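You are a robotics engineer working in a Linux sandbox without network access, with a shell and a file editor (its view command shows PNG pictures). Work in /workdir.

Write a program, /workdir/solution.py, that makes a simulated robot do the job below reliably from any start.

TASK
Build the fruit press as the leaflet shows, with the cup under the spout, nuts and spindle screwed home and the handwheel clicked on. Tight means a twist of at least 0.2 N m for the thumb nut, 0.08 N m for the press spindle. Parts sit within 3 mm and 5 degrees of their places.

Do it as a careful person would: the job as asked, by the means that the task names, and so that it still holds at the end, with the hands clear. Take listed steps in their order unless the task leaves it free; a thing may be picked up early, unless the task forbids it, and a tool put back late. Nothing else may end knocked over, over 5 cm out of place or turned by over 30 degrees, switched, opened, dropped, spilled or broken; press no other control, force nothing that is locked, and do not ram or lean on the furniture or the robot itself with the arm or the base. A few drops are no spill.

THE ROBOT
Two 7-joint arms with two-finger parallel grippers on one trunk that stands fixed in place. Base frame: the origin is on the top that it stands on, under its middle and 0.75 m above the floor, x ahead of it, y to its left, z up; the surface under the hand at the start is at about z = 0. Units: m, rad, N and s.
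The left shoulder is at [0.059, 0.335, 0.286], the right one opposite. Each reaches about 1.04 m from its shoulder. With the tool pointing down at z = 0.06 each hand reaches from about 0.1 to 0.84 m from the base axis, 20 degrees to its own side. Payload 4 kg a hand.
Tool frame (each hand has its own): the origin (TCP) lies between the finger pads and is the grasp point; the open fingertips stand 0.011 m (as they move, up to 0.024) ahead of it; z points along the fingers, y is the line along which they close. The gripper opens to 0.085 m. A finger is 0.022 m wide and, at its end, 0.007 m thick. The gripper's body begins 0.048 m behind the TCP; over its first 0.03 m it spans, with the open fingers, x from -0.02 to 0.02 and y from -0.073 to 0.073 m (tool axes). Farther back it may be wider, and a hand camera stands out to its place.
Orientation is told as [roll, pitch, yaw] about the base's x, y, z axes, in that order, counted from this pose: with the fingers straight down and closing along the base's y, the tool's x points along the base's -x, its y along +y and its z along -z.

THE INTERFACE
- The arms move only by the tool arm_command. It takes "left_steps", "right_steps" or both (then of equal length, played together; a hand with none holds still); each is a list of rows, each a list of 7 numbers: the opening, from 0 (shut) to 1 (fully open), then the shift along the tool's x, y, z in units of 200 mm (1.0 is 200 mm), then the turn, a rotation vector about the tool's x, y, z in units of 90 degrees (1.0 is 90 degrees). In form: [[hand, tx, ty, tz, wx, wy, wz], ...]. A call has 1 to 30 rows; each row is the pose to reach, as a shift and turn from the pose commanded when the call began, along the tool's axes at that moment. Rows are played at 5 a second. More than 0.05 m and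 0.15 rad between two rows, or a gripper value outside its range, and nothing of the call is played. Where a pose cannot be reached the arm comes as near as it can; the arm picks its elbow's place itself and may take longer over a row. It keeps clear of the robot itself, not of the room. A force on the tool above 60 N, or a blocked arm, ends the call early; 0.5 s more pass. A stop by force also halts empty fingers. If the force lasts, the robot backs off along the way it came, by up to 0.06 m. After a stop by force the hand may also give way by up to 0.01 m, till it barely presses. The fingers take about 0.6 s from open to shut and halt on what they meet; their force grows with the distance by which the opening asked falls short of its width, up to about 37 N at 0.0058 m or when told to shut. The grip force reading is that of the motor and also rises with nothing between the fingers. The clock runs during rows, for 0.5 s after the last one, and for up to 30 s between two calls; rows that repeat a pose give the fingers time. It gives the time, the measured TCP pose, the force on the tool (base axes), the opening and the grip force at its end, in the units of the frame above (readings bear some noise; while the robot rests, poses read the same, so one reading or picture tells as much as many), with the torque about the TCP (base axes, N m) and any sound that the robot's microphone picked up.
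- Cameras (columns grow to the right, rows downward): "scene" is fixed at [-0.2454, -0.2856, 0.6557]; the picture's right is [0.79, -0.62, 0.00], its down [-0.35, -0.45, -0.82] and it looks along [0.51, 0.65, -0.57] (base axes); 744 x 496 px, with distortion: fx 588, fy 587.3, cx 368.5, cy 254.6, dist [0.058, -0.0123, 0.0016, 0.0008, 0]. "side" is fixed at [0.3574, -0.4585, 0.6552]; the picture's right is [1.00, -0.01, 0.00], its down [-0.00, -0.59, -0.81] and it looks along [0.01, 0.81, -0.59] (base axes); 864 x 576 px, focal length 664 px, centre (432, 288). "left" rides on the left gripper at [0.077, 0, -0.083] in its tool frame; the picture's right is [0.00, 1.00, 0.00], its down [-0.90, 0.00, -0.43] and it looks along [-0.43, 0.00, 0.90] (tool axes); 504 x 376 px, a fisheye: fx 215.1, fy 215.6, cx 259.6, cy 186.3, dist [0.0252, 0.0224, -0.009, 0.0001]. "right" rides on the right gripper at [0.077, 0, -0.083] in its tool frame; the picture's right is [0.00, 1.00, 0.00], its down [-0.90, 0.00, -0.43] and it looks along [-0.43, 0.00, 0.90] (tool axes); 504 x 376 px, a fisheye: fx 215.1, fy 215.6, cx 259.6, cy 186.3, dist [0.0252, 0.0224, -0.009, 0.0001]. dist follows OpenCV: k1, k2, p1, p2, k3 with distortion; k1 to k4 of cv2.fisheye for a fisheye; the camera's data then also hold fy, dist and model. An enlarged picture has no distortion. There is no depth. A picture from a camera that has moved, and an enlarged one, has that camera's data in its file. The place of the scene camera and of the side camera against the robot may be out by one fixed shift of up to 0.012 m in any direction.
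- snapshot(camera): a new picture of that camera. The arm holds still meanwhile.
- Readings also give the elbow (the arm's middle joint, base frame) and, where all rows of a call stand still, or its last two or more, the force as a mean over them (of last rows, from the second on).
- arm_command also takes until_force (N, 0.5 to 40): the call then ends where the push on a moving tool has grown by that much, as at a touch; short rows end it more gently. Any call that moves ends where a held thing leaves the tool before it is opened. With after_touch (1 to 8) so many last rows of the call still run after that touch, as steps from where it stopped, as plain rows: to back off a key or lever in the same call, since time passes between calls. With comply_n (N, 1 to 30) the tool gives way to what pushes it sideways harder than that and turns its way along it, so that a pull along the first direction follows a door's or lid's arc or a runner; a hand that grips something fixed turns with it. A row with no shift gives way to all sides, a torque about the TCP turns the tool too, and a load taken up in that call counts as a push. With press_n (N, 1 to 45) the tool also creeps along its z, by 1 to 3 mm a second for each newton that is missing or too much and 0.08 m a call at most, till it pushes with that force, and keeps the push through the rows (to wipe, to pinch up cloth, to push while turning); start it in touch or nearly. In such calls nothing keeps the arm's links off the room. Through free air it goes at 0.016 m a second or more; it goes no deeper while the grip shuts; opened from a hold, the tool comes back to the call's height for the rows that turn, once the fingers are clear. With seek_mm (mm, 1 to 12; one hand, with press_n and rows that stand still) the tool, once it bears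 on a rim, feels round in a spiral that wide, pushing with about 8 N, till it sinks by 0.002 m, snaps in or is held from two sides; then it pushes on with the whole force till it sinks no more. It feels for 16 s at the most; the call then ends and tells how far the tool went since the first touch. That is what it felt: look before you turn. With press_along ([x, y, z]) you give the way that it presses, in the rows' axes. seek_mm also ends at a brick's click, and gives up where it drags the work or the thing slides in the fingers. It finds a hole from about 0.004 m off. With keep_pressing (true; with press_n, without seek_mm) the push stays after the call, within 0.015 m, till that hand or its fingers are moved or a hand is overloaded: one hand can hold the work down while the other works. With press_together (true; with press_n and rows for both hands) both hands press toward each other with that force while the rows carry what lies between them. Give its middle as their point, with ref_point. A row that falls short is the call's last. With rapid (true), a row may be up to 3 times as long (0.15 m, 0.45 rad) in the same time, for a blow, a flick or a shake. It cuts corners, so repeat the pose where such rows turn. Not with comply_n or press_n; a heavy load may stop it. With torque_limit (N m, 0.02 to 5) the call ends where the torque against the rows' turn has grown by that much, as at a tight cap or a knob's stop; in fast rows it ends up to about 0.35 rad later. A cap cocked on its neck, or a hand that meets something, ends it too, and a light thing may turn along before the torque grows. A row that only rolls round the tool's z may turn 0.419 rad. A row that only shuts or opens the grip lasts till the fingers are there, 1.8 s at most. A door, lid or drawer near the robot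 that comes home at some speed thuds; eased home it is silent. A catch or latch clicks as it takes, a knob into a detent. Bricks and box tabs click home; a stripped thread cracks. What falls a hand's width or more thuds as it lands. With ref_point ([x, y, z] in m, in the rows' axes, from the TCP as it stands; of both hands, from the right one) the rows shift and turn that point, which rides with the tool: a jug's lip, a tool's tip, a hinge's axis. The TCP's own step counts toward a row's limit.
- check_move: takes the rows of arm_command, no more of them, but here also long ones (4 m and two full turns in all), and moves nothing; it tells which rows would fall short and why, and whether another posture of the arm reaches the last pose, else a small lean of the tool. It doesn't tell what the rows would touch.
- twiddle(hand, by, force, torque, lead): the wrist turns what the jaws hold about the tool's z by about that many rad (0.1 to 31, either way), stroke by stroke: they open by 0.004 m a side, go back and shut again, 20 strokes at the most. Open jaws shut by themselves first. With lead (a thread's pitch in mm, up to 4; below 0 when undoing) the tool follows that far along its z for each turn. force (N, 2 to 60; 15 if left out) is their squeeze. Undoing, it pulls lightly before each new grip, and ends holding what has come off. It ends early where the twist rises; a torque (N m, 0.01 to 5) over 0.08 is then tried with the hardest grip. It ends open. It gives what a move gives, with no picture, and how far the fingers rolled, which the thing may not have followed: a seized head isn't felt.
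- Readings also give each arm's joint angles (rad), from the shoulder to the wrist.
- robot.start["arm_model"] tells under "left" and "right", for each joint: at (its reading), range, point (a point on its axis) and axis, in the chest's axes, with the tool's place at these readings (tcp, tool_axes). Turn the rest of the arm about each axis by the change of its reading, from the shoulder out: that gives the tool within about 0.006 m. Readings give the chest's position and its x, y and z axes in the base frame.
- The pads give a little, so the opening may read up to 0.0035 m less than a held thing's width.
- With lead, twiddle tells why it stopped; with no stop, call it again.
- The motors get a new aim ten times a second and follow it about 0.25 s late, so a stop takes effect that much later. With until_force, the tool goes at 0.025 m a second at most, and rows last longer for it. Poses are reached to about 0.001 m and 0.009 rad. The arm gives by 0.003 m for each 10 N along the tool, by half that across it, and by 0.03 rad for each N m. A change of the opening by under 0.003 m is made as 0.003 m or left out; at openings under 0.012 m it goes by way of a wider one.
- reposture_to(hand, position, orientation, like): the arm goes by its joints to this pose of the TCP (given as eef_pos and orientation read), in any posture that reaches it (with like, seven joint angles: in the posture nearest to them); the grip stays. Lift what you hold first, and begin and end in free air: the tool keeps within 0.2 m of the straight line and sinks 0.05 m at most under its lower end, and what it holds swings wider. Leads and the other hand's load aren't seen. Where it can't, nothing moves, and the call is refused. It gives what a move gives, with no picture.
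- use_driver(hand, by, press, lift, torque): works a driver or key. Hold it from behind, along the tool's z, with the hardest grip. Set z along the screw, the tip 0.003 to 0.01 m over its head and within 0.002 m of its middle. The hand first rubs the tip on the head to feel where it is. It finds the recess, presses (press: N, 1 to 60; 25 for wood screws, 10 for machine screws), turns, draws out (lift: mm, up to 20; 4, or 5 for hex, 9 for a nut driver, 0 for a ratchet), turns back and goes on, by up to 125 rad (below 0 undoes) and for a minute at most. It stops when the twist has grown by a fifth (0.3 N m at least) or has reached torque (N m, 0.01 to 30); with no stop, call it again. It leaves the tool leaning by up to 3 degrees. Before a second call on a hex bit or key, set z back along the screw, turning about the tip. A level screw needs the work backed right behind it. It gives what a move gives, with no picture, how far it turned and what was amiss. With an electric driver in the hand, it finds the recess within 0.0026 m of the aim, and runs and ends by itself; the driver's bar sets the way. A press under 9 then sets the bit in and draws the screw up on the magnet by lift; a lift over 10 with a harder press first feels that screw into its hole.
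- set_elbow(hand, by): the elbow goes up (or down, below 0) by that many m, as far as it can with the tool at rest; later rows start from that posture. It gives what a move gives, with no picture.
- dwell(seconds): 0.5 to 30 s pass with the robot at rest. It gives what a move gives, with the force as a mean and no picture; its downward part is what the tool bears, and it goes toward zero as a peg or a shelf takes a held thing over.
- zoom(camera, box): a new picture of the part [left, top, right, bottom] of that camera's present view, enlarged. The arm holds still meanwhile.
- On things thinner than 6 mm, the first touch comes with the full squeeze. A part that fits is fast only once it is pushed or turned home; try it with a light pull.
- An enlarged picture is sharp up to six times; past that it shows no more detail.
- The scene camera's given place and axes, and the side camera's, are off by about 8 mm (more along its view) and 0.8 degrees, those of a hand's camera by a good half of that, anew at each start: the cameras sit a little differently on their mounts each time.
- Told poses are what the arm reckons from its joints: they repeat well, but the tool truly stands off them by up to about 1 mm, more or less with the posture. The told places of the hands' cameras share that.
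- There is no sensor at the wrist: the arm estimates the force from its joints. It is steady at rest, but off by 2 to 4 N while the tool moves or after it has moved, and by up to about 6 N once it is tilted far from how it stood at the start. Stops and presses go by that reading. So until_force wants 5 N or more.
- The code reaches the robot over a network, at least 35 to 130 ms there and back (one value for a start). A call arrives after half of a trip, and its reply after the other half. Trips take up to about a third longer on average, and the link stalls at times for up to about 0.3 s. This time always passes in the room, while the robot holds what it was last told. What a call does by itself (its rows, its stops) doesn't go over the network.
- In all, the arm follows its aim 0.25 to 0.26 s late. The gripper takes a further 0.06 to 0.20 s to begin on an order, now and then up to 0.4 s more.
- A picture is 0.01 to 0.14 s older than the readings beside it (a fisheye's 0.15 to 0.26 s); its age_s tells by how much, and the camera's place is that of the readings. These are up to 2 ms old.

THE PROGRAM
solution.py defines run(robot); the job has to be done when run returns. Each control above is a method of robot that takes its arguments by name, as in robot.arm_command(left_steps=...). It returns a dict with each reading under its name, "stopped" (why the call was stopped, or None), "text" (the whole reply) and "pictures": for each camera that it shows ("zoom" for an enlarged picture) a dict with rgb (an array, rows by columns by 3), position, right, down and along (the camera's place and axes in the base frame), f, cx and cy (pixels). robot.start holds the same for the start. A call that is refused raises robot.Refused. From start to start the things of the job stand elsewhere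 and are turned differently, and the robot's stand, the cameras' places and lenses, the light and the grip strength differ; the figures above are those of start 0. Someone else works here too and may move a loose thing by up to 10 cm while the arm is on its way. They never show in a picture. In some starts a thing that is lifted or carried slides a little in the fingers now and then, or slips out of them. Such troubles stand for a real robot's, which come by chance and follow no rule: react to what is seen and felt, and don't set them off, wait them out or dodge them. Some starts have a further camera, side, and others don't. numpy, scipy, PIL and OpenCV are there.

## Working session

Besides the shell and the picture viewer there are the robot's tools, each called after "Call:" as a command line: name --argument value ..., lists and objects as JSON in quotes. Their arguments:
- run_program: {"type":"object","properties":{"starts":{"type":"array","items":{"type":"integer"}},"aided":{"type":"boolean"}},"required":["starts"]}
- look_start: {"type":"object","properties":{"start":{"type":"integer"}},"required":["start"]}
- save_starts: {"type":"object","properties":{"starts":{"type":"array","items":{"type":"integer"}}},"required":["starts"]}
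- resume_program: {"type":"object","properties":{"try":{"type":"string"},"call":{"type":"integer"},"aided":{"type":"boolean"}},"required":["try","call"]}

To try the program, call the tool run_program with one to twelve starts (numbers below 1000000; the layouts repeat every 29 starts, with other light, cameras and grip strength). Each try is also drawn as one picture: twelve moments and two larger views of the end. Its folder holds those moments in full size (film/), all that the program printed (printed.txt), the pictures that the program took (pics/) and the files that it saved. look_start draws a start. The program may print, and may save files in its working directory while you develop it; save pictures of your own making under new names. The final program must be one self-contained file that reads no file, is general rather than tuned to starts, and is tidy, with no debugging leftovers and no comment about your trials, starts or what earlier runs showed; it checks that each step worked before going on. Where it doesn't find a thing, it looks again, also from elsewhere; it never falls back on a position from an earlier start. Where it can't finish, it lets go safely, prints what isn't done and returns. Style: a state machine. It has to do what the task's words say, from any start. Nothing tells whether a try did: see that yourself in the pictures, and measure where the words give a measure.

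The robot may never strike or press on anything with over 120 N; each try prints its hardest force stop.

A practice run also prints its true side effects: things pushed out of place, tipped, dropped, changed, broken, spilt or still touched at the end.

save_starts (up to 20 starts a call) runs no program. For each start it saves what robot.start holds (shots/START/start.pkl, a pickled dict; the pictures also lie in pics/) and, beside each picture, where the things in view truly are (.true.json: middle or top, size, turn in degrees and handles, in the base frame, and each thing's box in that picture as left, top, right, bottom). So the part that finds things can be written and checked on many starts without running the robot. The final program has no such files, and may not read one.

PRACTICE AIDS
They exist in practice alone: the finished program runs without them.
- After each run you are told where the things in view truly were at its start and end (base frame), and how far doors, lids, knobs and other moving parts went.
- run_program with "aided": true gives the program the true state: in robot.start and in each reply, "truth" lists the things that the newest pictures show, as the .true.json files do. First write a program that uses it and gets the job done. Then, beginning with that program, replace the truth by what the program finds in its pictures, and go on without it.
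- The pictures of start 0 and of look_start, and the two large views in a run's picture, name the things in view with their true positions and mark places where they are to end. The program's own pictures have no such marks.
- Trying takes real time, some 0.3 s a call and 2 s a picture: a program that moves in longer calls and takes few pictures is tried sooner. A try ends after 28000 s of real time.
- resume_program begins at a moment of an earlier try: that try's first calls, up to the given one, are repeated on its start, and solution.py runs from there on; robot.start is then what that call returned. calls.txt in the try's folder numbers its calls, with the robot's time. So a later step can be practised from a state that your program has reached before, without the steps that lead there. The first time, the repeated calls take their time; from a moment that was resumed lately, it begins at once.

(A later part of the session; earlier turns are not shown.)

```bash
cd /workdir && cat src/g_search.py
```

```text
# --------------------------------------------------------------------------------------- search

COARSE, FINE = (6, 4, 3, 2, 1.5, 1, 0.7), (3, 2, 1.5, 1, 0.7)
ANYHOW, ON_TABLE, LOOSE = (6, 6, 6, 10, 10, 10), (8, 8, 0.5, 0.1, 0.1, 6), (3, 3, 2, 3, 3, 3)
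LEVEL, STEADY, SEATED = (5, 5, 0.5, 0.1, 0.1, 4), (1.5, 1.5, 0.1, 0.03, 0.03, 1), (3, 3, 0.8, 3, 3, 3)
IN_HAND = (1.5, 1.5, 0.5, 0.8, 0.8, 2.5)
FAINT, CONVINCING, PLAIN = 0.42, 0.55, 0.8


def grid(middle, radius, step):
    """Points on a level disc."""
    ticks = np.arange(-radius, radius + step / 2, step)
    offsets = np.stack(np.meshgrid(ticks, ticks, 0.0), -1).reshape(-1, 3)
    return middle + offsets[norm(offsets, axis=1) <= radius]


def tint_around(shape, views, places, known=()):
    """The share of a shape's tint in the pictures about each place; where known bodies explain it, it counts less."""
    total, count = np.zeros((2, len(places)))
    for view in views:
        pixels = view.project(places)
        shown = view.inside(pixels, 0)
        if shown.any():
            size = int(min(1.2 * shape.radius * view.scale_at(places[shown].mean(0)), 400)) + 1
            columns, rows = np.int32(pixels[shown]).T
            total[shown] += cv2.blur(view.tinted(*shape.tints) * (1 - 0.7 * view.silhouette(known)), (size, size))[rows, columns]
            count[shown] += 1
    return total / np.maximum(count, 1)


def tint_share(shape, pose, views, others):
    """How much of what the views show of a shape has its tint."""
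    points, tinted = apply(pose, shape.inner), []
    for view in views:
        shown = points[view.shows(points) & ~hidden(points, view.eye, [view.gripper, *others])]
        tinted.extend(view.tinted(*shape.tints)[tuple(np.int32(view.project(shown)).T[::-1])])
    return sum(tinted) / max(len(tinted), 10)


def judge(kind, pose, views, doubt, reaches, others, plane=np.eye(4)):
    """Fits a thing to the views; returns how well they show it by its edges and its tint, and its pose.

    Grey things mirror other tints. An underside has few edges, and so has to fit better.
    """
    shape = kind.shape
    views = [view for view in views if view.shows(apply(pose, shape.inner)).sum() > 10]
    if not views:
        return 0.0, pose
    pose, share = fit(shape, pose, views, doubt, reaches, others, plane)
    tinted = tint_share(shape, pose, views, others) / (0.5 if "grey" in shape.tints else 0.75)
    return share * np.sqrt(min(tinted, 1)) - 0.06 * (pose[2, 2] < -0.5 and not kind.reversible), pose


def exposure(shape, pose, views, others):
    """How much of a shape the views have in sight."""
    points = apply(pose, shape.edges[::3, :3])
    return np.any([view.shows(points) & ~hidden(points, view.eye, [view.gripper, *others]) for view in views], 0).mean()


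def crowding(shape, pose, views, others):
    """How much of what the views show right round a shape is neither the table nor a known thing."""
    strange = []
    for view in views:
        if view.shows(apply(pose, shape.centre)):
            gaps = cv2.distanceTransform(np.uint8(~view.silhouette([(shape, pose)])), cv2.DIST_L2, 3) / view.scale_at(pose[:3, 3])
            strange.extend(~view.tinted("wood", "oak")[(abs(gaps - 7) < 3) & ~view.silhouette([view.gripper, *others])])
    return sum(strange) / max(len(strange), 1)


def likely_poses(shape, views, places, attitudes, slack, apart, most=6):
    """The few places and attitudes, no two alike, at which the views best show a shape's edges."""
    if not len(places):
        return []
    attitudes, shortlist, found = np.array(attitudes), [], []
    for k, support in enumerate(edge_support(shape, views, places, attitudes @ shift(*-shape.centre), slack)):
        shortlist += [(support[at], k, at) for at in np.argsort(-support)[:20 + 2000 // len(attitudes)] if support[at] > 0.4]
    for _, k, at in sorted(shortlist, reverse=True):
        if all(norm(places[at] - place) > apart or (attitudes[k] * attitude).sum() < 2 + 2 * np.cos(np.radians(25)) for place, attitude in found):
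            found.append((places[at], attitudes[k]))
            if len(found) == most:
                break
    return [shift(*place) @ attitude @ shift(*-shape.centre) for place, attitude in found]


def poses_near(kind, pose, views, plane, spread):
    """Likely poses of a thing that has shifted by up to the spread and turned a little within a plane."""
    axes, shape = frame(axes=plane[:3, :3]), kind.shape
    spins = kind.symmetry == ROUND and abs(pose[:3, 2] @ plane[:3, 2]) > 0.99
    angles = [0] if spins else np.linspace(-24, 24, 2 * int(shape.radius / 6) + 3)
    attitudes = [axes @ turn("z", angle) @ axes.T @ frame(axes=pose[:3, :3]) for angle in angles]
    step = 1 + spread / 42
    return likely_poses(shape, views, apply(pose, shape.centre) + apply(axes, grid(0, spread, step)), attitudes, 0.9 * step, 2.7 * step)


def slack_for(shape):
    """How coarsely (mm) the table may be searched for a shape."""
    return float(np.clip(shape.radius / 18, 2.2, 9))


def on_map(view, image, z):
    """A picture, as it falls on the map's cells at a height; 0 outside it."""
    lens = np.array([[view.focal, 0, view.middle[0]], [0, view.focal, view.middle[1]], [0, 0, 1]])
    cells = np.array([[0, MAP_CELL, MAP_ORIGIN[0]], [MAP_CELL, 0, MAP_ORIGIN[1]], [0, 0, z], [0, 0, 1]])
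    return cv2.warpPerspective(np.uint8(image), lens @ inv(view.camera)[:3] @ cells, MAP_SIZE[::-1], flags=cv2.INTER_NEAREST | cv2.WARP_INVERSE_MAP)


class Table:
    """What is known of the table: the things on it, its walls, and the heights of whatever else stands there."""

    ROBOT_ROWS, TALLEST = int((140 - MAP_ORIGIN[0]) / MAP_CELL), 160

    def __init__(self):
        self.things, self.lost, self.refuted = [], [], []
        self.corner, self.wood = np.zeros(2), np.zeros(MAP_SIZE, int)
        self.clutter = np.full(MAP_SIZE, 260, np.float32)
        self.clutter[:self.ROBOT_ROWS] = 0

    def all(self, kind):
        return [thing for thing in self.things if thing.kind is kind]

    def around(self, thing, pose):
        """The other bodies that are near a thing, if it stands at a pose with all that it carries."""
        change, middle = pose @ inv(thing.pose), apply(pose, thing.kind.shape.centre)
        others = [Thing(other.kind, change @ other.pose) if other.rides_on(thing) else other for other in self.things if other is not thing]
        near = [other.body for other in others if norm((other.middle - middle)[:2]) < other.kind.shape.radius + thing.kind.shape.radius + 60]
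        return near + [(CLAMP, shift()), (COLUMNS, shift())] * bool(middle[0] < 150)

    def move(self, thing, pose):
        change = pose @ inv(thing.pose)
        for other in self.things:
            if other is thing or other.rides_on(thing):
                other.pose = change @ other.pose

    def put(self, thing, pose, on=None):
        self.lost.remove(thing)
        self.things.append(thing)
        thing.pose, thing.on = pose, on

    def lose(self, thing):
        self.things.remove(thing)
        self.lost.append(thing)
        thing.on = None

    def heights(self, without=()):
        return np.maximum(self.clutter, height_map([(CLAMP, shift()), *(thing.body for thing in self.things if thing not in without)]))

    def find_walls(self, views):
        """The walls stand where the wood ends, ahead and on the left."""
        self.wood += sum(np.array([0, -1, 1])[on_map(view, 1 + view.tinted("wood"), 0)] for view in views)
        cells = np.argwhere(cv2.morphologyEx(np.uint8(self.wood > 0), cv2.MORPH_OPEN, np.ones((15, 15))))
        if len(cells):
            self.corner = MAP_ORIGIN + MAP_CELL * cells.max(0) - 5

    def find_leaflets(self, views):
        """A leaflet stands where no view shows wood within its footprint, and some show wood before and beside it."""
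        bare = functools.reduce(np.maximum, (on_map(view, view.tinted("wood"), 0) for view in views))
        pattern = np.ones((50, 190), np.float32)
        pattern[10:, 10:-10] = -0.7
        scores = cv2.filter2D(np.float32(bare), -1, pattern / (pattern > 0).sum(), anchor=(95, 10), borderType=cv2.BORDER_CONSTANT)
        scores[cells_of(self.corner - 120)[0]:] = 0
        while scores.max() > 0.55:
            row, column = np.unravel_index(scores.argmax(), MAP_SIZE)
            scores[:, max(column - 170, 0):column + 170] = 0
            self.things.append(Thing(LEAFLET, shift(*MAP_ORIGIN + MAP_CELL * np.array([row - 1, column]))))

    def map_clutter(self, views):
        """Keeps as clutter the space through which no view sees the table or a known thing."""
        beyond, bodies = np.ones(MAP_SIZE, bool), [thing.body for thing in self.things]
        beyond[tuple(slice(cell) for cell in cells_of(self.corner - 10))] = False
        verdicts = []
        for view in views:
            pixels = np.stack(np.meshgrid(*map(np.arange, view.rgb.shape[1::-1])), -1)
            rays = np.dstack([(pixels - view.middle) / view.focal, np.ones(pixels.shape[:2])]) @ view.camera[:3, :3].T
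            ground = view.eye - rays * view.eye[2] / rays[..., 2:]
            clear = view.tinted("wood") | beyond[cells_of(ground)] | ndimage.maximum_filter(view.silhouette(bodies), 15)
            verdicts.append((1 + clear) * ~view.silhouette([view.gripper]))
        self.clutter[:] = 0
        for z in range(10, self.TALLEST + 1, 10):
            taken = functools.reduce(np.maximum, (on_map(view, verdict, z) for view, verdict in zip(views, verdicts))) == 1
            self.clutter[cv2.morphologyEx(np.uint8(taken), cv2.MORPH_OPEN, np.ones((3, 3))) > 0] = z + 10 if z < self.TALLEST else 2 * z
        self.clutter[:self.ROBOT_ROWS] = 0

    def match(self, thing, views, doubt, reaches, plane=np.eye(4), spread=21.0, lookalikes=False):
        """How well the views show a thing at or near its known pose, and where."""
        def rate(pose, reaches):
            return judge(thing.kind, pose, views, doubt, reaches, self.around(thing, pose), plane)

        def better(match, rivals, toll):
            """A rival has to be better by a margin, and by a toll for each mm and degree that it is farther off."""
            return max([match, *rivals], key=lambda rival: rival[0] - 0.04 * (rival is not match) - toll * sum(thing.distance_from(rival[1])))

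        match = rate(thing.pose, reaches)
        if match[0] < PLAIN:
            match = better(match, [rate(pose, FINE) for pose in poses_near(thing.kind, thing.pose, views, plane, spread)], 0.17 / spread)
        return better(match, [rate(match[1] @ change, COARSE) for change in thing.kind.lookalikes if lookalikes], 0)

    def rate(self, thing, poses, views, doubt, slack):
        """Pairs of merit and pose for some guesses at where a lost thing is."""
        found, reaches = [], [reach for reach in (14, 8, 5, 3, 2) if reach < 2.5 * slack]
        for pose in poses:
            others = self.around(thing, pose)
            merit, pose = judge(thing.kind, pose, views, doubt, reaches, others)
            points = apply(pose, thing.kind.shape.inner)
            buried = np.any([points[:, 2] < -2, *(shape.distances(apply(inv(at), points)) < -2 for shape, at in others)], 0).mean()
            merit *= min(exposure(thing.kind.shape, pose, views, others) / 0.7, 1)
            found.append((merit - buried - 0.35 * crowding(thing.kind.shape, pose, views, others), pose))
        return found

    def search_table(self, thing, rests, views, middle, radius):
        """Where a thing may lie on the table within a radius."""
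        kind, shape, found = thing.kind, thing.kind.shape, []
        slack, taken = slack_for(shape), height_map([other.body for other in self.things])
        for rest in rests:
            lying = kind.resting(rest)
            places = grid(np.r_[middle[:2], apply(lying, shape.centre)[2]], radius, 1.3 * slack)
            places = places[(taken[cells_of(places)] == 0) & (places[:, :2] < self.corner - 15).all(1)]
            fill = (height_map([(shape, lying)])[cells_of(grid(0, 0.68 * shape.radius, 2))] > 0).mean()
            places = places[tint_around(shape, views, places) > 0.45 * fill]
            period = 360 / kind.symmetry if abs(rest[2, 2]) > 0.99 else 360
            yaws = np.linspace(0, period, int(np.radians(period) * shape.radius / (2.4 * slack)) + 1, endpoint=False)
            poses = likely_poses(shape, views, places, [turn("z", yaw) @ rest for yaw in yaws], slack, 7 * slack)
            found += self.rate(thing, poses, views, ON_TABLE, slack)
        return found

    def search_scans(self, thing, rests, scans):
        """Where a thing may lie on the table; a match counts by how well the other lookouts bear it out."""
        shape, found = thing.kind.shape, []
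        matches = [match for views in scans for match in self.search_table(thing, rests, views, (340, views[0].eye[1]), 420)]
        for merit, pose in sorted(matches, key=lambda match: -match[0])[:12]:
            others = self.around(thing, pose)
            merits = [self.rate(thing, [pose], views, ON_TABLE, slack_for(shape))[0][0] for views in scans if exposure(shape, pose, views, others) > 0.7]
            found.append(((merit + np.median(merits + [merit / 2] * (len(merits) < 2))) / 2, pose))
        return found

    def search_above(self, thing, views, middle, radius):
        """Where a thing may lie, in any attitude, on or against other things within a radius."""
        kind, shape = thing.kind, thing.kind.shape
        slack = float(np.clip(shape.radius / 12, 2.4, 8))
        places = np.concatenate([grid(np.r_[middle[:2], z], radius, 1.4 * slack) for z in np.arange(4, 230, 1.4 * slack)])
        tops = ndimage.maximum_filter(self.heights(), int(2 * shape.radius / MAP_CELL))[cells_of(places)]
        places = places[(tops > 0) & (places[:, 2] < tops + 0.7 * shape.radius)]
        attitudes = [attitude for attitude in attitudes_of(np.degrees(2.6 * slack / shape.radius), 360 / kind.symmetry)
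                     if attitude[2, 2] > -0.1 or not kind.reversible]
        tints = tint_around(shape, views, places, [other.body for other in self.things if other.kind.shape.tints == shape.tints])
        best = np.argsort(-tints)[:int(1e7 / len(attitudes))]
        places = places[best[tints[best] > 0.1]]
        return self.rate(thing, likely_poses(shape, views, places, attitudes, slack, 3 * slack, 20), views, ANYHOW, slack)

    def trust(self, thing, match):
        """A match counts for less each time that a closer look has refuted it."""
        return match[0] - 0.12 * sum(other.kind is thing.kind and other.is_at(match[1], 8, 20) for other in self.refuted)

    def adopt(self, thing, matches):
        """Gives a lost thing the pose of its best match, if that convinces; returns whether it does."""
        best = max(matches, key=lambda match: self.trust(thing, match), default=None)
        if not best or self.trust(thing, best) < CONVINCING:
            return False
        self.put(thing, best[1])
        blots, count = ndimage.label(self.clutter)
        covered = ndimage.mean(ndimage.maximum_filter(height_map([thing.body]) > 0, 21), blots, range(count + 1))
        self.clutter[(covered > 0.7)[blots]] = 0
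        return True

    def find(self, thing, views, middle, radius):
        """Looks for a lost thing in some views of one place."""
        matches = self.search_table(thing, thing.kind.rests, views, middle, radius) + self.rate(thing, [thing.pose], views, LOOSE, 3)
        if all(self.trust(thing, match) < PLAIN for match in matches):
            matches += self.search_above(thing, views, middle, radius)
        return self.adopt(thing, matches)

    def review(self, views):
        """Checks the things in sight. A fixture that has moved takes along what it carries."""
        for thing in self.things[:]:
            others, fixture = self.around(thing, thing.pose), not thing.kind.pinches
            in_sight = 0 if thing.kind is LEAFLET else exposure(*thing.body, views, others)
            if in_sight < 0.35:
                continue
            match = self.match(thing, views, LEVEL if fixture else LOOSE, COARSE, spread=110 if fixture else 4)
            if match[0] < PLAIN and not fixture:
                leaning = [judge(thing.kind, thing.pose @ turn(axis, lean), views, LOOSE, COARSE, others) for axis in "xy" for lean in (10, -10)]
                match = max([match, *(rival for rival in leaning if rival[0] > match[0] + 0.15)], key=lambda rival: rival[0])
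            merit, pose = self.trust(thing, match), match[1]
            if merit > FAINT and thing.is_at(pose, 8, 7):
                continue
            if fixture:
                self.move(thing, pose if merit > CONVINCING else thing.pose)
            elif merit > PLAIN:
                thing.pose, thing.on = pose, None
            elif in_sight > 0.7 or not thing.on:
                self.refuted.append(Thing(thing.kind, thing.pose))
                self.lose(thing)
```

```bash
cd /workdir && cat src/i_builder.py
```

```text
# -------------------------------------------------------------------------------- state machine

LOOKOUTS = [("left", 440, 100), ("left", 255, 290), ("left", 440, 500), ("left", 255, 700), ("right", 255, -80), ("right", 440, -300), ("right", 255, -520)]
INVENTORY = [STAND, PAN, FULL_RACK, *[STAVE] * 6, YOKE, HOOP, PLUNGER, HOLDER, CUP, WHEEL, NUT, NUT, SPINDLE]
ATTEMPTS, SEARCHES, SETBACKS = 14, 4, 40


class State(Enum):
    SURVEY = auto()
    CALIBRATE = auto()
    TAKE_STOCK = auto()
    CHOOSE = auto()
    REVIEW = auto()
    SEARCH = auto()
    APPROACH = auto()
    GRIP = auto()
    CARRY = auto()
    SEAT = auto()
    PUT_DOWN = auto()
    CHECK = auto()
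    SCREW = auto()
    PRESS = auto()
    RECOVER = auto()
    FINISH = auto()


class Builder:
    """The state machine: each state is the method of its name, which returns the next state."""

    def __init__(self, robot):
        self.robot, self.table, self.steps = robot, Table(), leaflet_steps()
        self.hands = {side: Hand(robot, side) for side in SHOULDERS}
        self.hand, self.parked = self.hands["left"], set()
        self.scans, self.doubts = [], []
        self.surveyed = self.clicked = False
        self.setbacks = self.searches = self.reviews = 0
        self.stand = self.step = self.part = self.transfer = self.place = self.hold = self.first_hold = None

    def run(self):
        state = State.SURVEY
        while state:
            try:
                state = getattr(self, state.name.lower())()
            except (Setback, self.robot.Refused) as setback:
                print(f"{state.name.lower()}: {setback}")
                self.setbacks += 1
                if state is State.FINISH:
                    break
                if isinstance(setback, Slipped):
                    self.hand.held_width, self.part.pose = None, self.hand.tool @ self.hold
                    self.table.lose(self.part)
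                state = State.RECOVER if self.setbacks < SETBACKS else State.FINISH
        undone = [step.name for step in self.steps if not step.done]
        print("Not done: " + ", ".join(undone) if undone else "The fruit press is built.")

    # Moving

    def space(self):
        held = [self.part] if self.hand.held_width else []
        return Space(self.table.heights(without=held), self.table.corner, {side: hand.joints for side, hand in self.hands.items()})

    def skin(self):
        skin = hand_skin(self.hand.gap)
        return np.r_[skin, apply(self.hold, self.part.kind.shape.skin)] if self.hand.held_width else skin

    def travel(self, joints):
        """Takes the working arm to a posture; returns whether there is a clear way."""
        hand = self.hand
        route = next(self.space().routes(hand.side, hand.joints, joints, self.skin()), None)
        if route is None:
            return False
        self.parked.discard(hand.side)
        rise, postures = route
        if rise:
            hand.move(raised(hand.aim, rise), settle=0)
        for station in postures:
            start = hand.joints
            pieces = int((abs(station - start) / (0.9, 0.9, 0.9, 0.9, 0.9, 0.9, 2.5)).max()) + 1
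            for piece in range(1, pieces + 1):
                hand.swing(start + (station - start) * piece / pieces)
        if abs(postures[-1] - joints).max() > 0.01:
            hand.move(forward(hand.side, joints)[2])
        return True

    def reach(self, tool):
        """Takes the working hand to a pose; returns whether it has room there and on the way."""
        found = self.space().reach(self.hand.side, tool, self.skin())
        return bool(found) and found[1] > -3 and self.travel(found[0])

    def go(self, tool):
        if not self.reach(tool):
            raise Setback("the hand has no room where it is to go")

    def park(self, side):
        if side not in self.parked:
            self.hand = self.hands[side]
            if not self.travel(PARKED):
                raise Setback("there is no clear way for the arm")
            self.parked.add(side)

    def use(self, side):
        """Works with one hand from now on, with the other arm out of its way."""
        self.park("right" if side == "left" else "left")
        self.hand = self.hands[side]
        return self.hand

    def bring(self, tools, sides, opening, room=3):
        """Brings a hand, opened as asked, to whichever of some poses with their costs is easiest; returns whether it could.

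        tools gives the poses for an arm.
        """
        space, options = self.space(), []
        space.postures = dict.fromkeys(SHOULDERS, PARKED)
        for side in sides:
            for cost, tool in tools(side):
                found = space.reach(side, tool, hand_skin(opening))
                if found and found[1] > room:
                    options.append((cost + strain(found[0]) - min(found[1], 20) + 2 * (side != self.hand.side), side, found[0]))
        for _, side, joints in sorted(options, key=lambda option: option[0])[:2]:
            self.use(side).set_opening(opening)
            if self.travel(joints):
                return True
        return False

    def face(self, point, yaw, distance, sides, opening=FULL_OPENING):
        """Points a hand's camera at a point from one side; returns whether it could."""
        tools = []
        for pitch in (0, -12, 12, 24):
            camera = pointing(yaw, pitch) @ CAMERA_MOUNT
            tools.append((abs(pitch) / 6, shift(*point) @ frame(axes=camera[:3, :3]) @ shift(z=-distance) @ inv(CAMERA_MOUNT)))
        return self.bring(lambda side: tools, sides, opening, room=18)

    # Seeing

    def scan(self):
        """Pictures the whole table from above."""
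        self.scans = []
        for side, x, y in LOOKOUTS:
            camera = pointing(180, (440 - x) / 20) @ CAMERA_MOUNT
            camera[:3, 3] = x, y, 650 - x / 4
            if y < self.table.corner[1] - 110:
                self.use(side).set_opening(FULL_OPENING)
                if self.reach(camera @ inv(CAMERA_MOUNT)):
                    self.scans.append(self.hand.look_about())
                    if not self.surveyed:
                        self.table.find_walls(self.scans[-1])

    def discover(self, thing, rests):
        """Looks for a lost thing in the scans; returns whether it is there."""
        table = self.table
        if not table.adopt(thing, table.search_scans(thing, rests, self.scans)):
            return False
        if thing.kind is FULL_RACK:
            thing.kind = RACK
            for stave, slot in zip([other for other in table.lost if other.kind is STAVE], RACK_SLOTS):
                table.put(stave, thing.pose @ slot, thing)
        return True

    def measure(self, thing, doubt, reaches, view=None, least=CONVINCING, **options):
        """Looks at a thing and corrects its pose; returns whether it is there."""
        view = view or self.hand.look(thing.middle, thing.kind.shape.radius + reaches[0] + 10)
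        merit, pose = self.table.match(thing, [view], doubt, reaches, **options)
        if merit > least:
            self.table.move(thing, pose)
        return merit > least

    def missing(self, thing):
        self.table.refuted.append(Thing(thing.kind, thing.pose))
        raise Setback(f"the {thing.kind.name} is not where it seemed to be")

    def measure_held(self):
        """Sees how the part sits in the fingers, where it can only slide and turn between the pads."""
        tool, part = self.hand.tool, self.part
        for _ in range(3):
            view = self.hand.look(apply(tool @ self.hold, part.kind.shape.centre), part.kind.shape.radius + 14)
            part.pose = tool @ self.first_hold
            self.measure(part, IN_HAND, COARSE[1:], view, plane=tool @ turn("x", 90))
            self.hold = inv(tool) @ part.pose
            if part.is_at(tool @ self.first_hold, 2.5, 3):
                break
            self.first_hold = self.hold

    def measure_base(self):
        """Looks at where the step's part is to go; returns whether its base is there."""
        if self.hand.held_width:
            self.part.pose = self.hand.tool @ self.hold
        place = (self.base.pose @ self.step.place)[:3, 3]
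        view = self.hand.look(np.r_[place[:2], (place[2] + self.base.pose[2, 3]) / 2 + 10], self.step.focus)
        return self.measure(self.base, STEADY, FINE, view, least=FAINT)

    def doubt(self, point):
        """Has a place looked at from all sides before the work goes on."""
        if all(norm(point[:2] - other[:2]) > 70 for other in self.doubts):
            self.doubts.append(np.r_[point[:2], 90 if norm(point[:2] - self.stand.middle[:2]) < 120 else 25])
        return State.CHOOSE

    # Keeping track

    @property
    def base(self):
        """What the present step's part goes on."""
        return next((step.part for step in self.steps if step.kind is self.step.base), self.stand)

    @property
    def goal(self):
        """Where the held part is to come to rest."""
        return self.base.pose @ self.place if self.transfer.final else self.transfer.goal

    def loose_parts(self):
        placed = [step.part for step in self.steps]
        return [thing for thing in self.table.things if thing.kind.pinches and thing not in placed]

    def next_step(self):
        """The first step that is not done, after taking back those whose part has left its place."""
        for step in self.steps:
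            if step.part and not step.part.on:
                step.part, step.done = None, False
        return next((step for step in self.steps if not step.done), None)

    def complete(self, how):
        step = self.step
        step.done, step.part.pose = True, self.base.pose @ step.place
        print(f"{step.name}: {how}")
        following = self.next_step()
        return self.doubt(self.stand.middle) if following is None or following.kind is HOOP else State.CHOOSE

    def errands(self, goal):
        """What may be moved for the present step, the most wanted first: parts with their goal, or with None to put them aside."""
        step, loose = self.step, self.loose_parts()
        placed = [other for other in self.steps if other.part]
        later = [other.part for other in self.steps[self.steps.index(step):] if other.part]
        on_top = [other.part for other in placed if other.kind is placed[-1].kind and not other.perch]
        if later and later[-1].kind is not step.kind:
            return [(part, None) for part in on_top]
        strays = [part for part in loose if not part.on and part.bottom > 6 and norm((part.middle - self.stand.middle)[:2]) < 130]
        wanted = sorted(strays, key=lambda part: -part.middle[2]) or sorted(
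            (part for part in loose if part.kind is step.kind), key=lambda part: (bool(part.on), norm(part.middle - goal[:3, 3])))
        if not wanted:
            return []

        def gap(part):
            if part in later and not strays:
                return norm((part.middle - goal[:3, 3])[:2])
            return wanted[0].kind.shape.distances(apply(inv(wanted[0].pose) @ part.pose, part.kind.shape.skin)).min()

        in_the_way = sorted((part for part in loose + (on_top if strays else later) if part not in wanted and gap(part) < 50), key=gap)
        return [(part, goal if part.kind is step.kind else None) for part in wanted] + [(part, None) for part in in_the_way]

    # The states

    def survey(self):
        table = self.table
        table.things, table.lost = [], [Thing(kind, shift()) for kind in INVENTORY]
        self.stand = table.lost[0]
        for hand in self.hands.values():
            hand.lens.error = np.zeros(6)
        if not self.setbacks:
            table.find_walls([self.hand.look(apply(self.hand.tool @ CAMERA_MOUNT, (0, 0, 100)), 110)])
        self.scan()
        table.find_leaflets(sum(self.scans, []))
        if not self.discover(self.stand, STAND.rests):
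            raise Setback("the stand is not to be seen")
        table.map_clutter(sum(self.scans, []))
        return State.CALIBRATE

    def calibrate(self):
        stand = self.stand
        for side in ("right", "left"):
            hand, views, finger_views = self.use(side), [], []
            for yaw, distance, opening in ((60, 330, 85), (140, 410, 50), (220, 330, 20), (300, 410, 85)):
                if self.face(apply(stand.pose, (15, 0, 60)), bearing(side, stand.pose) + yaw + 25 * self.setbacks, distance, [side], opening):
                    views.append(hand.look(stand.middle, 150))
                hand.set_opening(opening)
                finger_views.append(hand.look(apply(hand.tool, (11, 0, 0)), opening / 2 + 22))
            for _ in range(2):
                stand.pose = calibrate(hand.lens, finger_views, STAND.shape, stand.pose, views)
                _, pose = self.table.match(stand, views, LEVEL, FINE, lookalikes=True) if views else (0, stand.pose)
                stand.pose = flat(*pose[:2, 3], yaw_of(pose))
            if any(judge(STAND, stand.pose, [view], STEADY, FINE, [])[0] < CONVINCING for view in views):
                self.missing(stand)
        return State.TAKE_STOCK

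    def take_stock(self):
        table = self.table
        table.things = [self.stand]
        table.find_leaflets(sum(self.scans, []))
        for thing in table.lost[:]:
            if thing.kind is not STAVE:
                self.discover(thing, thing.kind.rests[:1])
        table.map_clutter(sum(self.scans, []))
        self.surveyed = True
        return State.CHOOSE

    def choose(self):
        if self.doubts:
            return State.REVIEW
        if not any(thing.kind.pinches for thing in self.table.lost):
            self.searches = 0
        elif self.searches < SEARCHES:
            return State.SEARCH
        step = self.step = self.next_step()
        if step is None or step.attempts > ATTEMPTS:
            return State.FINISH
        place = self.base.pose @ step.place
        step.part = step.part or next((part for part in self.loose_parts() if part.kind is step.kind and part.sits_at(place, step.perch)), None)
        step.attempts += 1
        if step.part:
            step.part.on = self.base
            return State.SCREW if step.lead else State.PRESS if step.perch else self.complete("in place")
        errands = self.errands(raised(place, step.perch))
        for part, goal in errands:
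            self.transfer = Planner(self.table, part, step.failures).best(part.pose, goal)
            if self.transfer:
                self.part, part.pose, self.place = part, self.transfer.source, inv(self.base.pose) @ self.transfer.goal
                return State.APPROACH
        self.part = errands[0][0] if errands else None
        step.attempts += 2
        raise Setback(f"no hand can take the {step.kind.name} to its place")

    def review(self):
        point, views = self.doubts.pop(0), []
        self.reviews += 1
        for yaw in 47 * self.reviews + np.array([0, 120, 240]):
            if any(self.face(point, yaw + change, 400, SHOULDERS) for change in (0, 35, -35)):
                views.append(self.hand.look(point, 190))
        if views:
            self.table.review(views)
            for thing in self.table.lost[:]:
                if thing.kind.pinches:
                    self.table.find(thing, views, point, 210)
        return State.CHOOSE

    def search(self):
        """Looks for the lost parts all over the table, and every other time about the things that hide most."""
        print("looking for the " + ", the ".join(thing.kind.name for thing in self.table.lost))
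        self.searches += 1
        if self.searches % 2:
            self.scan()
            for thing in self.table.lost[:]:
                if thing in self.table.lost:
                    self.discover(thing, thing.kind.rests)
        else:
            for thing in [self.stand, *self.table.all(RACK), *(thing for thing in self.table.lost if thing.middle[0] > 50)]:
                self.doubt(thing.middle)
        return State.CHOOSE

    def approach(self):
        hand, part = self.use(self.transfer.side), self.part
        hand.set_opening(self.transfer.pinch.opening)
        ready = part.pose @ self.transfer.grip @ shift(z=-Planner.BACK_OFF)
        self.go(raised(ready, max(25, 125 - ready[2, 3])))
        if not self.measure(part, LEVEL, COARSE, lookalikes=True):
            self.missing(part)
        return State.GRIP if part.is_at(self.transfer.source, 6, 8) else State.CHOOSE

    def grip(self):
        hand, part, pinch, grip = self.hand, self.part, self.transfer.pinch, self.transfer.grip
        ready = grip @ shift(z=-Planner.BACK_OFF)
        hand.home_in(part.pose @ ready)
        if not self.measure(part, LEVEL, FINE):
            self.missing(part)
        if not part.is_at(self.transfer.source, 8, 10):
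            hand.rise(50)
            return State.CHOOSE
        hand.home_in(part.pose @ ready)
        hand.feel(hand.aim @ shift(z=Planner.BACK_OFF))
        if norm(hand.tool[:3, 3] - (part.pose @ grip)[:3, 3]) > 4:
            raise Setback(f"the fingers met something on their way round the {part.kind.name}")
        hand.set_opening(0)
        if not hand.holds(pinch.width):
            hand.set_opening(pinch.opening)
            raise Setback(f"the fingers did not close on the {part.kind.name}")
        hand.held_width, part.on = hand.gap, None
        self.hold = self.first_hold = twist(untwist(inv(hand.tool) @ part.pose @ grip) * (1, 0, 1, 0, 1, 0)) @ inv(grip)
        if part.kind is STAVE and self.transfer.final and part.is_at(self.goal, 9, 16):
            hand.feel(self.goal @ inv(self.hold), pace=2)
            part.pose = self.goal
            return State.CHECK
        beside = ndimage.maximum_filter(self.table.heights(without=[part]), 3)[cells_of(apply(part.pose, part.kind.shape.skin))]
        if hand.feel(raised(hand.aim, np.clip(beside.max() - part.bottom + 12, 35, 90)), force=25):
            part.pose = hand.tool @ self.hold
            hand.set_opening(pinch.opening)
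            raise Setback(f"the {part.kind.name} is caught")
        return State.CARRY

    def carry(self):
        self.measure_held()
        self.go(raised(self.goal, self.step.hover - self.step.perch + 30 if self.transfer.final else 25) @ inv(self.hold))
        return State.SEAT if self.transfer.final else State.PUT_DOWN

    def seat(self):
        hand, step = self.hand, self.step
        hover = step.hover - step.perch

        def shortfall():
            return (hand.tool @ self.hold)[2, 3] - self.goal[2, 3] - step.drop

        if not self.measure_base():
            raise Setback(f"the {step.base.name} is not where it was")
        for attempt in range(3):
            self.measure_held()
            hand.home_in(raised(self.goal, hover) @ inv(self.hold))
            self.measure_base()
            self.measure_held()
            hand.home_in(raised(self.goal, hover) @ inv(self.hold))
            hand.feel(raised(hand.aim, (step.drop or -3) - hover), force=8, pace=3)
            if 4 < shortfall() < (hover if attempt else hover - 14):
                hand.play([hand.aim] * 4, press_n=9, seek_mm=4, press_along=(-hand.aim[2, :3]).tolist())
            if shortfall() < 4:
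                self.part.pose = raised(hand.tool @ self.hold, -step.drop - shortfall())
                return State.CHECK
            hand.rise(hover - step.drop - shortfall() + 5)
        raise Setback(f"the {step.name} does not go into its place")

    def put_down(self):
        hand = self.hand
        self.measure_held()
        if not hand.feel(raised(self.goal, 12) @ inv(self.hold)):
            hand.feel(raised(hand.aim, -17), force=6, pace=2.5)
        self.part.pose = self.goal
        return State.CHECK

    def check(self):
        hand, part, final = self.hand, self.part, self.transfer.final
        hand.set_opening(self.transfer.pinch.opening)
        hand.rise(45)
        if self.measure(part, SEATED if final else LEVEL, COARSE) and (not final or part.sits_at(self.goal)):
            return State.CHOOSE
        return self.doubt(part.middle)

    def screw(self):
        step, part = self.step, self.step.part
        pinch = part.kind.pinches[0]
        height = pinch.grip(0, pinch.reach)[2, 3]

        def over(side, lift=0.0):
            """The tool at the end of a stroke."""
            return shift(*part.middle[:2], part.bottom + height + lift) @ pointing(bearing(side, part.pose) + 90)

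        if not self.bring(lambda side: [(0, over(side, 45))], SHOULDERS, pinch.opening):
            raise Setback(f"no hand reaches the {step.name}")
        hand, side = self.hand, self.hand.side
        self.measure_base()
        if not self.measure(part, SEATED, FINE):
            raise Setback(f"the {step.name} is not where it was")
        hand.home_in(over(side, 22))
        self.measure(part, SEATED, FINE)
        hand.home_in(over(side))
        tight = False
        for _ in range(int(2 * step.perch / step.lead) + 8):
            hand.play([over(side) @ turn("z", roll) for roll in (*np.linspace(0, -180, 9), -180)])
            stopped = hand.call("twiddle", hand=side, by=np.pi, lead=step.lead, torque=step.torque)
            hand.opening, tight = hand.gap, stopped and "twist" in hand.reply["stopped"]
            self.measure(part, (0.3, 0.3, 3, 0.3, 0.3, 0.1), FINE)
            if stopped:
                break
        hand.rise(45)
        self.measure_base()
        if not (self.measure(part, LOOSE, FINE) and tight and part.sits_at(self.base.pose @ step.place)):
            raise Setback(f"the {step.name} is not home and tight")
        return self.complete("screwed home")

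    def press(self):
        step, part = self.step, self.step.part
        cap = apply(part.pose, (0, 0, 18 + fingertip(0)))
        if not self.bring(lambda side: [(0, shift(*cap) @ shift(z=35) @ pointing(yaw)) for yaw in range(0, 360, 30)], SHOULDERS, 0):
            raise Setback(f"no hand reaches the {step.name}")
        hand = self.hand
        hand.home_in(frame(cap + (0, 0, 8), hand.aim[:3, :3]))
        hand.feel(raised(hand.aim, -14), force=8, pace=3)
        hand.play([hand.aim] * 12, press_n=min(27 + 3 * step.attempts, 45))
        self.clicked |= bool(hand.reply.get("heard"))
        hand.rise(40)
        hand.set_opening(FULL_OPENING)
        self.measure_base()
        place = self.base.pose @ step.place
        if not (self.measure(part, LOOSE, FINE) and part.sits_at(place) and (self.clicked or part.is_at(place, 1.2, 5))):
            raise Setback(f"the {step.name} has not clicked on")
        return self.complete("clicked on")

    def recover(self):
        """Backs off, puts a held part aside, and has the place of the setback looked at."""
        hand = self.hand
        if hand.tool[2, 3] < 300:
            hand.rise(40)
        if not self.surveyed:
            return State.SURVEY
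        self.doubt(hand.tool[:3, 3] if hand.held_width or not self.part else self.part.middle)
        if self.transfer:
            self.step.failures.append(self.transfer)
        if not hand.held_width:
            return State.CHOOSE
        spot = Planner(self.table, self.part).aside(self.transfer, self.hold, hand.tool[:3, 3])
        self.transfer = replace(self.transfer, goal=self.transfer.source if spot is None else spot, final=False)
        return State.CARRY

    def finish(self):
        hand = self.hand
        if hand.held_width:
            hand.feel(raised(hand.aim, -hand.tool[2, 3]), force=6)
            hand.set_opening(self.transfer.pinch.opening)
            hand.rise(50)
        for side in (hand.side, *SHOULDERS):
            self.park(side)
        return None
```

```bash
cd /workdir && cat src/f_parts.py src/h_plan.py
```

```text
# ---------------------------------------------------------------------------------------- parts


@dataclass(eq=False)
class Pinch:
    """Where the pads meet a part: they close along the y axis of the place, and their tips pass it by up to reach."""

    place: np.ndarray
    width: float
    play: float
    reach: float
    cost: float = 0.0

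    @property
    def opening(self):
        return min(self.width + 2 * self.play, FULL_OPENING)

    def grip(self, pitch, depth):
        """The tool's pose in the part's frame."""
        return self.place @ pointing(0, pitch) @ shift(z=depth - fingertip(self.width))


@dataclass(eq=False)
class Kind:
    """A sort of thing: its shape, how often it repeats itself round its z axis, how it can lie and be held."""

    name: str
    shape: Shape
    symmetry: int
    rests: list
    pinches: list = field(default_factory=list)
    reversible: bool = False
    lookalikes: list = field(default_factory=list)

    def turns(self):
        """The changes of pose that leave it as it is."""
        ends = [np.eye(4), shift(z=2 * self.shape.centre[2]) @ OVERTURNED][:1 + self.reversible]
        return [end @ turn("z", 360 * k / self.symmetry) for end in ends for k in range(self.symmetry)]

    @functools.lru_cache(maxsize=None)
    def admits(self, pinch, pitch, depth):
        """Whether the open hand is clear of it in a grip."""
        return self.shape.distances(apply(pinch.grip(pitch, depth), hand_skin(pinch.opening))).min() > -0.5

    def resting(self, rest):
        """The pose on the table with the middle over the origin."""
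        pose = rest @ shift(*-self.shape.centre)
        return raised(pose, -apply(pose, self.shape.vertices)[:, 2].min())


ROUND = 24
UPRIGHT, ON_FACE, ON_SIDE, OVERTURNED = np.eye(4), turn("x", 90), turn("y", 90), turn("y", 180)
STAND = Kind("stand", stand_shape(), 1, [UPRIGHT], lookalikes=[turn("z", 180)])
LEAFLET = Kind("leaflet", leaflet_shape(), 1, [UPRIGHT])
RACK = Kind("rack", rack_shape(False), 2, [UPRIGHT])
FULL_RACK = Kind("rack", rack_shape(True), 2, [UPRIGHT])
HOLDER = Kind("holder", holder_shape(), ROUND, [UPRIGHT])
CUP = Kind("cup", cup_shape(), ROUND, [UPRIGHT, ON_SIDE, OVERTURNED], [Pinch(shift(z=21), 42, 9, 7)],
           lookalikes=[shift(z=38.6) @ OVERTURNED])
PAN = Kind("pan", pan_shape(), 1, [UPRIGHT],
           [Pinch(turn("z", azimuth) @ flat(60.6, 0, yaw, 18), 3.5, 2, 6.5) for azimuth in (180, 120, -120, 60, -60) for yaw in (90, -90)],
           lookalikes=[turn("z", azimuth) for azimuth in range(60, 360, 60)])
STAVE = Kind("stave", stave_shape(), 2, [UPRIGHT, ON_FACE, ON_SIDE],
             [Pinch(shift(z=60), 8, 7, 8), Pinch(flat(0, 0, 90, 60), 36, 6, 8, cost=3), Pinch(flat(0, 0, 90, 40), 36, 5, 6, cost=8),
              Pinch(shift(z=35) @ ON_FACE, 70, 5, 6, cost=10)],
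             reversible=True)
HOOP = Kind("hoop", hoop_shape(), 6, [UPRIGHT, OVERTURNED, ON_FACE],
            [Pinch(turn("z", 30) @ flat(42.5, 0, yaw, z), 12, 5, 4.5, cost) for z, cost in ((13, 0), (6, 6)) for yaw in (90, -90)],
            lookalikes=[shift(z=16) @ OVERTURNED])
PLUNGER = Kind("plunger", plunger_shape(), ROUND, [UPRIGHT, turn("y", 111)], [Pinch(shift(z=68), 18, 8, 7)])
YOKE = Kind("yoke", yoke_shape(), 2, [UPRIGHT, OVERTURNED, ON_FACE, ON_SIDE],
            [*(Pinch(shift(x, 0, 10), 30, 8, 7, cost=abs(x) / 6) for x in (0, 35, -35)),
             *(Pinch(shift(x, 0, 8) @ ON_FACE, 16, 8, 7, cost=6) for x in (30, -30))])
NUT = Kind("nut", nut_shape(), ROUND, [UPRIGHT, OVERTURNED, ON_SIDE], [Pinch(shift(z=10.5), 27.6, 8, 7.5)],
           lookalikes=[shift(z=16) @ OVERTURNED])
SPINDLE = Kind("spindle", spindle_shape(), ROUND, [ON_SIDE],
               [Pinch(shift(z=33.5), 28, 8, 5.5), *(Pinch(shift(z=27) @ turn("x", roll), 54, 6, 6, cost=8) for roll in (90, -90))],
               lookalikes=[shift(z=67) @ OVERTURNED])
WHEEL = Kind("handwheel", wheel_shape(), ROUND, [UPRIGHT, OVERTURNED, ON_SIDE], [Pinch(shift(z=9), 55, 9, 6)],
             lookalikes=[shift(z=18) @ OVERTURNED])


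@dataclass(eq=False)
class Thing:
    """A thing on the table, or in its place on another one."""

    kind: Kind
    pose: np.ndarray
    on: "Thing" = None

    @property
    def body(self):
        return self.kind.shape, self.pose

    @property
    def middle(self):
        return apply(self.pose, self.kind.shape.centre)

    @property
    def bottom(self):
        return apply(self.pose, self.kind.shape.vertices)[:, 2].min()

    def rides_on(self, other):
        return self.on is not None and (self.on is other or self.on.rides_on(other))

    def distance_from(self, pose):
        """How far (mm and degrees) it is from a pose, or from the nearest one that looks the same."""
        shifted = norm(self.middle - apply(pose, self.kind.shape.centre))
        if self.kind.symmetry == ROUND:
            return shifted, min(angle_between((self.pose @ same)[:3, 2], pose[:3, 2]) for same in self.kind.turns[::ROUND])
        return shifted, np.degrees(min(norm(untwist(inv(pose) @ self.pose @ same)[3:]) for same in self.kind.turns))

    def is_at(self, pose, millimetres, degrees):
        return bool(np.less(self.distance_from(pose), (millimetres, degrees)).all())

    def sits_at(self, pose, perch=0.0):
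        """Whether it stands in a place or up to its perch above it; heights are seen less well than the rest."""
        height = self.middle[2] - apply(pose, self.kind.shape.centre)[2]
        return -6 < height < perch + 4.5 and self.is_at(raised(pose, height), 2.8, 4.5)


@dataclass(eq=False)
class Step:
    """One step of the leaflet: a part's place on a base thing, and how it gets there.

    The part is let down from the hover height, after a look at the base within the focus radius. One
    that has to be screwed or pressed home first comes to rest by its perch above the place. One whose
    grip would get in the way is let go by its drop above it.
    """

    name: str
    kind: Kind
    base: Kind
    place: np.ndarray
    hover: float
    focus: float
    perch: float = 0.0
    lead: float = 0.0
    torque: float = 0.0
    drop: float = 0.0
    part: Thing = None
    done: bool = False
    attempts: int = 0
    failures: list = field(default_factory=list)


def leaflet_steps():
    """The staves by the posts come first, while they can be held by their edges."""
    slots = [turn("z", azimuth) @ flat(STAVE_RADIUS, 0, 90, 4) for azimuth in (90, -90, 150, -150, 30, -30)]
    return [
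        Step("cup", CUP, STAND, shift(SEAT_X, 0, 14), 10, 70),
        Step("pan", PAN, STAND, shift(z=PLATFORM), 14, 100),
        *(Step(f"stave {number}", STAVE, PAN, slot, 22, 55) for number, slot in enumerate(slots, 1)),
        Step("hoop", HOOP, PAN, shift(z=61), 19, 85, drop=5.5),
        Step("plunger", PLUNGER, HOOP, shift(z=-45), 68, 75),
        Step("yoke", YOKE, STAND, flat(0, 0, 90, POST_TOP), 42, 130),
        *(Step(f"thumb nut {number}", NUT, YOKE, shift(x, 0, 16), 28, 70, 8.4, 1.25, 0.3) for number, x in ((1, POST_Y), (2, -POST_Y))),
        Step("spindle", SPINDLE, YOKE, shift(z=-5.5), 36, 70, 12.2, 3.0, 0.15),
        Step("handwheel", WHEEL, YOKE, shift(z=36), 22, 90, 2.8),
    ]


# ------------------------------------------------------------------------------------- planning


@dataclass(eq=False)
class Transfer:
    """How one hand takes a part from a source pose to a goal pose; the grip is the tool's pose in the part's frame."""

    cost: float
    side: str
    pinch: Pinch
    grip: np.ndarray
    source: np.ndarray
    goal: np.ndarray
    final: bool = True


class Planner:
    """Chooses hand and grip for a part, with the other arm parked."""

    PITCHES, STEEPEST, BACK_OFF = range(-144, 145, 12), 64, 30.0
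    EASY, DEAREST = 24.0, 60.0

    def __init__(self, table, part, failures=()):
        self.table, self.kind, self.failures = table, part.kind, failures
        self.space = Space(table.heights(without=[part]), table.corner, dict.fromkeys(SHOULDERS, PARKED))
        self.costs = {}

    def alike(self, pose):
        """The poses that look the same; those of a round part begin with its y axis level."""
        if self.kind.symmetry == ROUND and abs(pose[2, 2]) < 0.99:
            pose = pose @ turn("z", np.degrees(np.arctan2(pose[2, 1], pose[2, 0])))
        return [pose @ same for same in self.kind.turns]

    def takes(self, pinch, pitch, poses):
        """The poses in which this grip comes from above, with what its lean costs and how deep the fingers may go."""
        found = []
        for pose in poses:
            lean = (pose @ pinch.place @ pointing(0, pitch))[2]
            if -lean[2] > np.cos(np.radians(self.STEEPEST)) and abs(lean[1]) < 0.6:
                room = lean[3] - 11 * abs(lean[0]) - (pinch.opening / 2 + 8) * abs(lean[1]) - Thing(self.kind, pose).bottom - 2
                depth = min(pinch.reach, room / -lean[2])
                if depth > -6:
                    found.append((np.arccos(min(-lean[2], 1)) ** 2 * 8 + 12 * abs(lean[1]) + (pinch.reach - depth) / 4, depth, pose))
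        return [take for take in found if take[0] < min(cost for cost, _, _ in found) + 1.5]

    def effort(self, side, tool, opening):
        """What it costs an arm to bring its hand to a pose from above."""
        key = side, opening, tool.round(1).tobytes()
        if key not in self.costs:
            skin, cost = hand_skin(opening), 0.0
            for pose in (tool, raised(tool @ shift(z=-self.BACK_OFF), 60)):
                found = self.space.around(apply(pose, skin)) > -3 and self.space.reach(side, pose, skin)
                if not found or found[1] < -3:
                    cost = np.inf
                    break
                cost += 0.7 * strain(found[0]) + 0.15 * abs(found[0][6]) + max(10 - found[1], 0) ** 2 / 8
            self.costs[key] = cost
        return self.costs[key]

    def direct(self, source, goal):
        """The best transfer between two poses, or None."""
        ends, grips, best = (self.alike(source), self.alike(goal)), [], None
        for pinch in self.kind.pinches:
            for pitch in self.PITCHES:
                takes = [self.takes(pinch, pitch, poses) for poses in ends]
                depth = min((depth for end in takes for _, depth, _ in end), default=0)
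                if all(takes) and self.kind.admits(pinch, pitch, round(depth)):
                    grip = pinch.grip(pitch, depth)
                    sight = (takes[1][0][2] @ grip)[2, :3] @ CAMERA_MOUNT[:3, 3] / norm(CAMERA_MOUNT[:3, 3])
                    cost = pinch.cost + sum(min(take[0] for take in end) for end in takes) + 8 * max(0.7 - sight, 0)
                    grips.append((cost, pinch, grip, takes))
        for least, pinch, grip, takes in sorted(grips, key=lambda option: option[0]):
            for side in SHOULDERS:
                cost, poses = least + 4 * sum(failed.side == side and failed.pinch is pinch for failed in self.failures), []
                for end in takes:
                    if cost < (best.cost if best else self.DEAREST):
                        effort, pose = min(((self.effort(side, pose @ grip, pinch.opening), pose) for _, _, pose in end), key=lambda option: option[0])
                        cost, poses = cost + effort, [*poses, pose]
                if cost < (best.cost if best else self.DEAREST):
                    best = Transfer(cost, side, pinch, grip, *poses)
        return best

    def best(self, source, goal):
        """A direct transfer, unless one by way of the table is much easier; without a goal, one to a free spot."""
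        if goal is None:
            return self.away(source)
        direct = self.direct(source, goal)
        if direct and direct.cost < self.EASY:
            return direct
        return min(filter(None, (direct, self.relay(source, goal))), key=lambda transfer: transfer.cost, default=None)

    def free_spots(self, near):
        """Places on the table with room around them, near ones first."""
        points = grid(np.r_[near[:2], 0], 450, 15)
        points = points[points[:, 0] > 170]
        rooms = cv2.distanceTransform(np.uint8(self.space.field[0] > 0), cv2.DIST_L2, 5)[cells_of(points)] * MAP_CELL
        rooms = np.minimum(rooms, (self.table.corner - points[:, :2]).min(1) - 60) - self.kind.shape.radius
        spots = []
        for k in np.argsort(norm(points[:, :2] - near[:2], axis=1) - 5 * rooms.clip(None, 60)):
            if rooms[k] > 12 and all(norm(points[k] - spot) > 90 for spot in spots):
                spots.append(points[k])
        return spots[:8]

    def stops(self, spot):
        """The poses in which the part may rest at a spot."""
        for rest in self.kind.rests:
            level = abs(rest[2, 2]) > 0.99
            for yaw in np.arange(0, 360 / self.kind.symmetry if level else 360, 30 if level else 45):
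                yield flat(*spot[:2], yaw) @ self.kind.resting(rest)

    def aside(self, transfer, hold, near):
        """Where a part that is in the hand can be put down, or None."""
        skin, options = hand_skin(transfer.pinch.opening), []
        for spot in self.free_spots(near):
            for pose in (pose for stop in self.stops(spot) for pose in self.alike(stop)):
                tool = pose @ inv(hold)
                if -tool[2, 2] > np.cos(np.radians(self.STEEPEST + 8)) and apply(tool, skin)[:, 2].min() > 0:
                    options.append((self.effort(transfer.side, tool, transfer.pinch.opening) + 8 * (1 + tool[2, 2]), pose))
            if any(cost < self.EASY for cost, _ in options):
                break
        cost, pose = min(options, key=lambda option: option[0], default=(np.inf, None))
        return pose if cost < self.DEAREST else None

    def away(self, source):
        """A transfer to the nearest free spot that will do, or None."""
        for spot in self.free_spots(source[:3, 3]):
            options = [option for option in (self.direct(source, stop) for stop in self.stops(spot)) if option]
            if options:
                return replace(min(options, key=lambda option: option.cost), final=False)
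        return None

    def relay(self, source, goal):
        """The first of two transfers by way of the table; failing that, one that turns the part nearer to upright."""
        options = []
        for spot in self.free_spots((source[:3, 3] + goal[:3, 3]) / 2):
            for stop in self.stops(spot):
                second = self.direct(stop, goal)
                first = (second or stop[2, 2] > source[2, 2] + 0.5) and self.direct(source, stop)
                if first:
                    options.append(replace(first, cost=first.cost + (second.cost if second else self.DEAREST) + 3, final=False))
            if any(option.cost < self.EASY + 6 for option in options):
                break
        return min(options, key=lambda option: option.cost, default=None)
```

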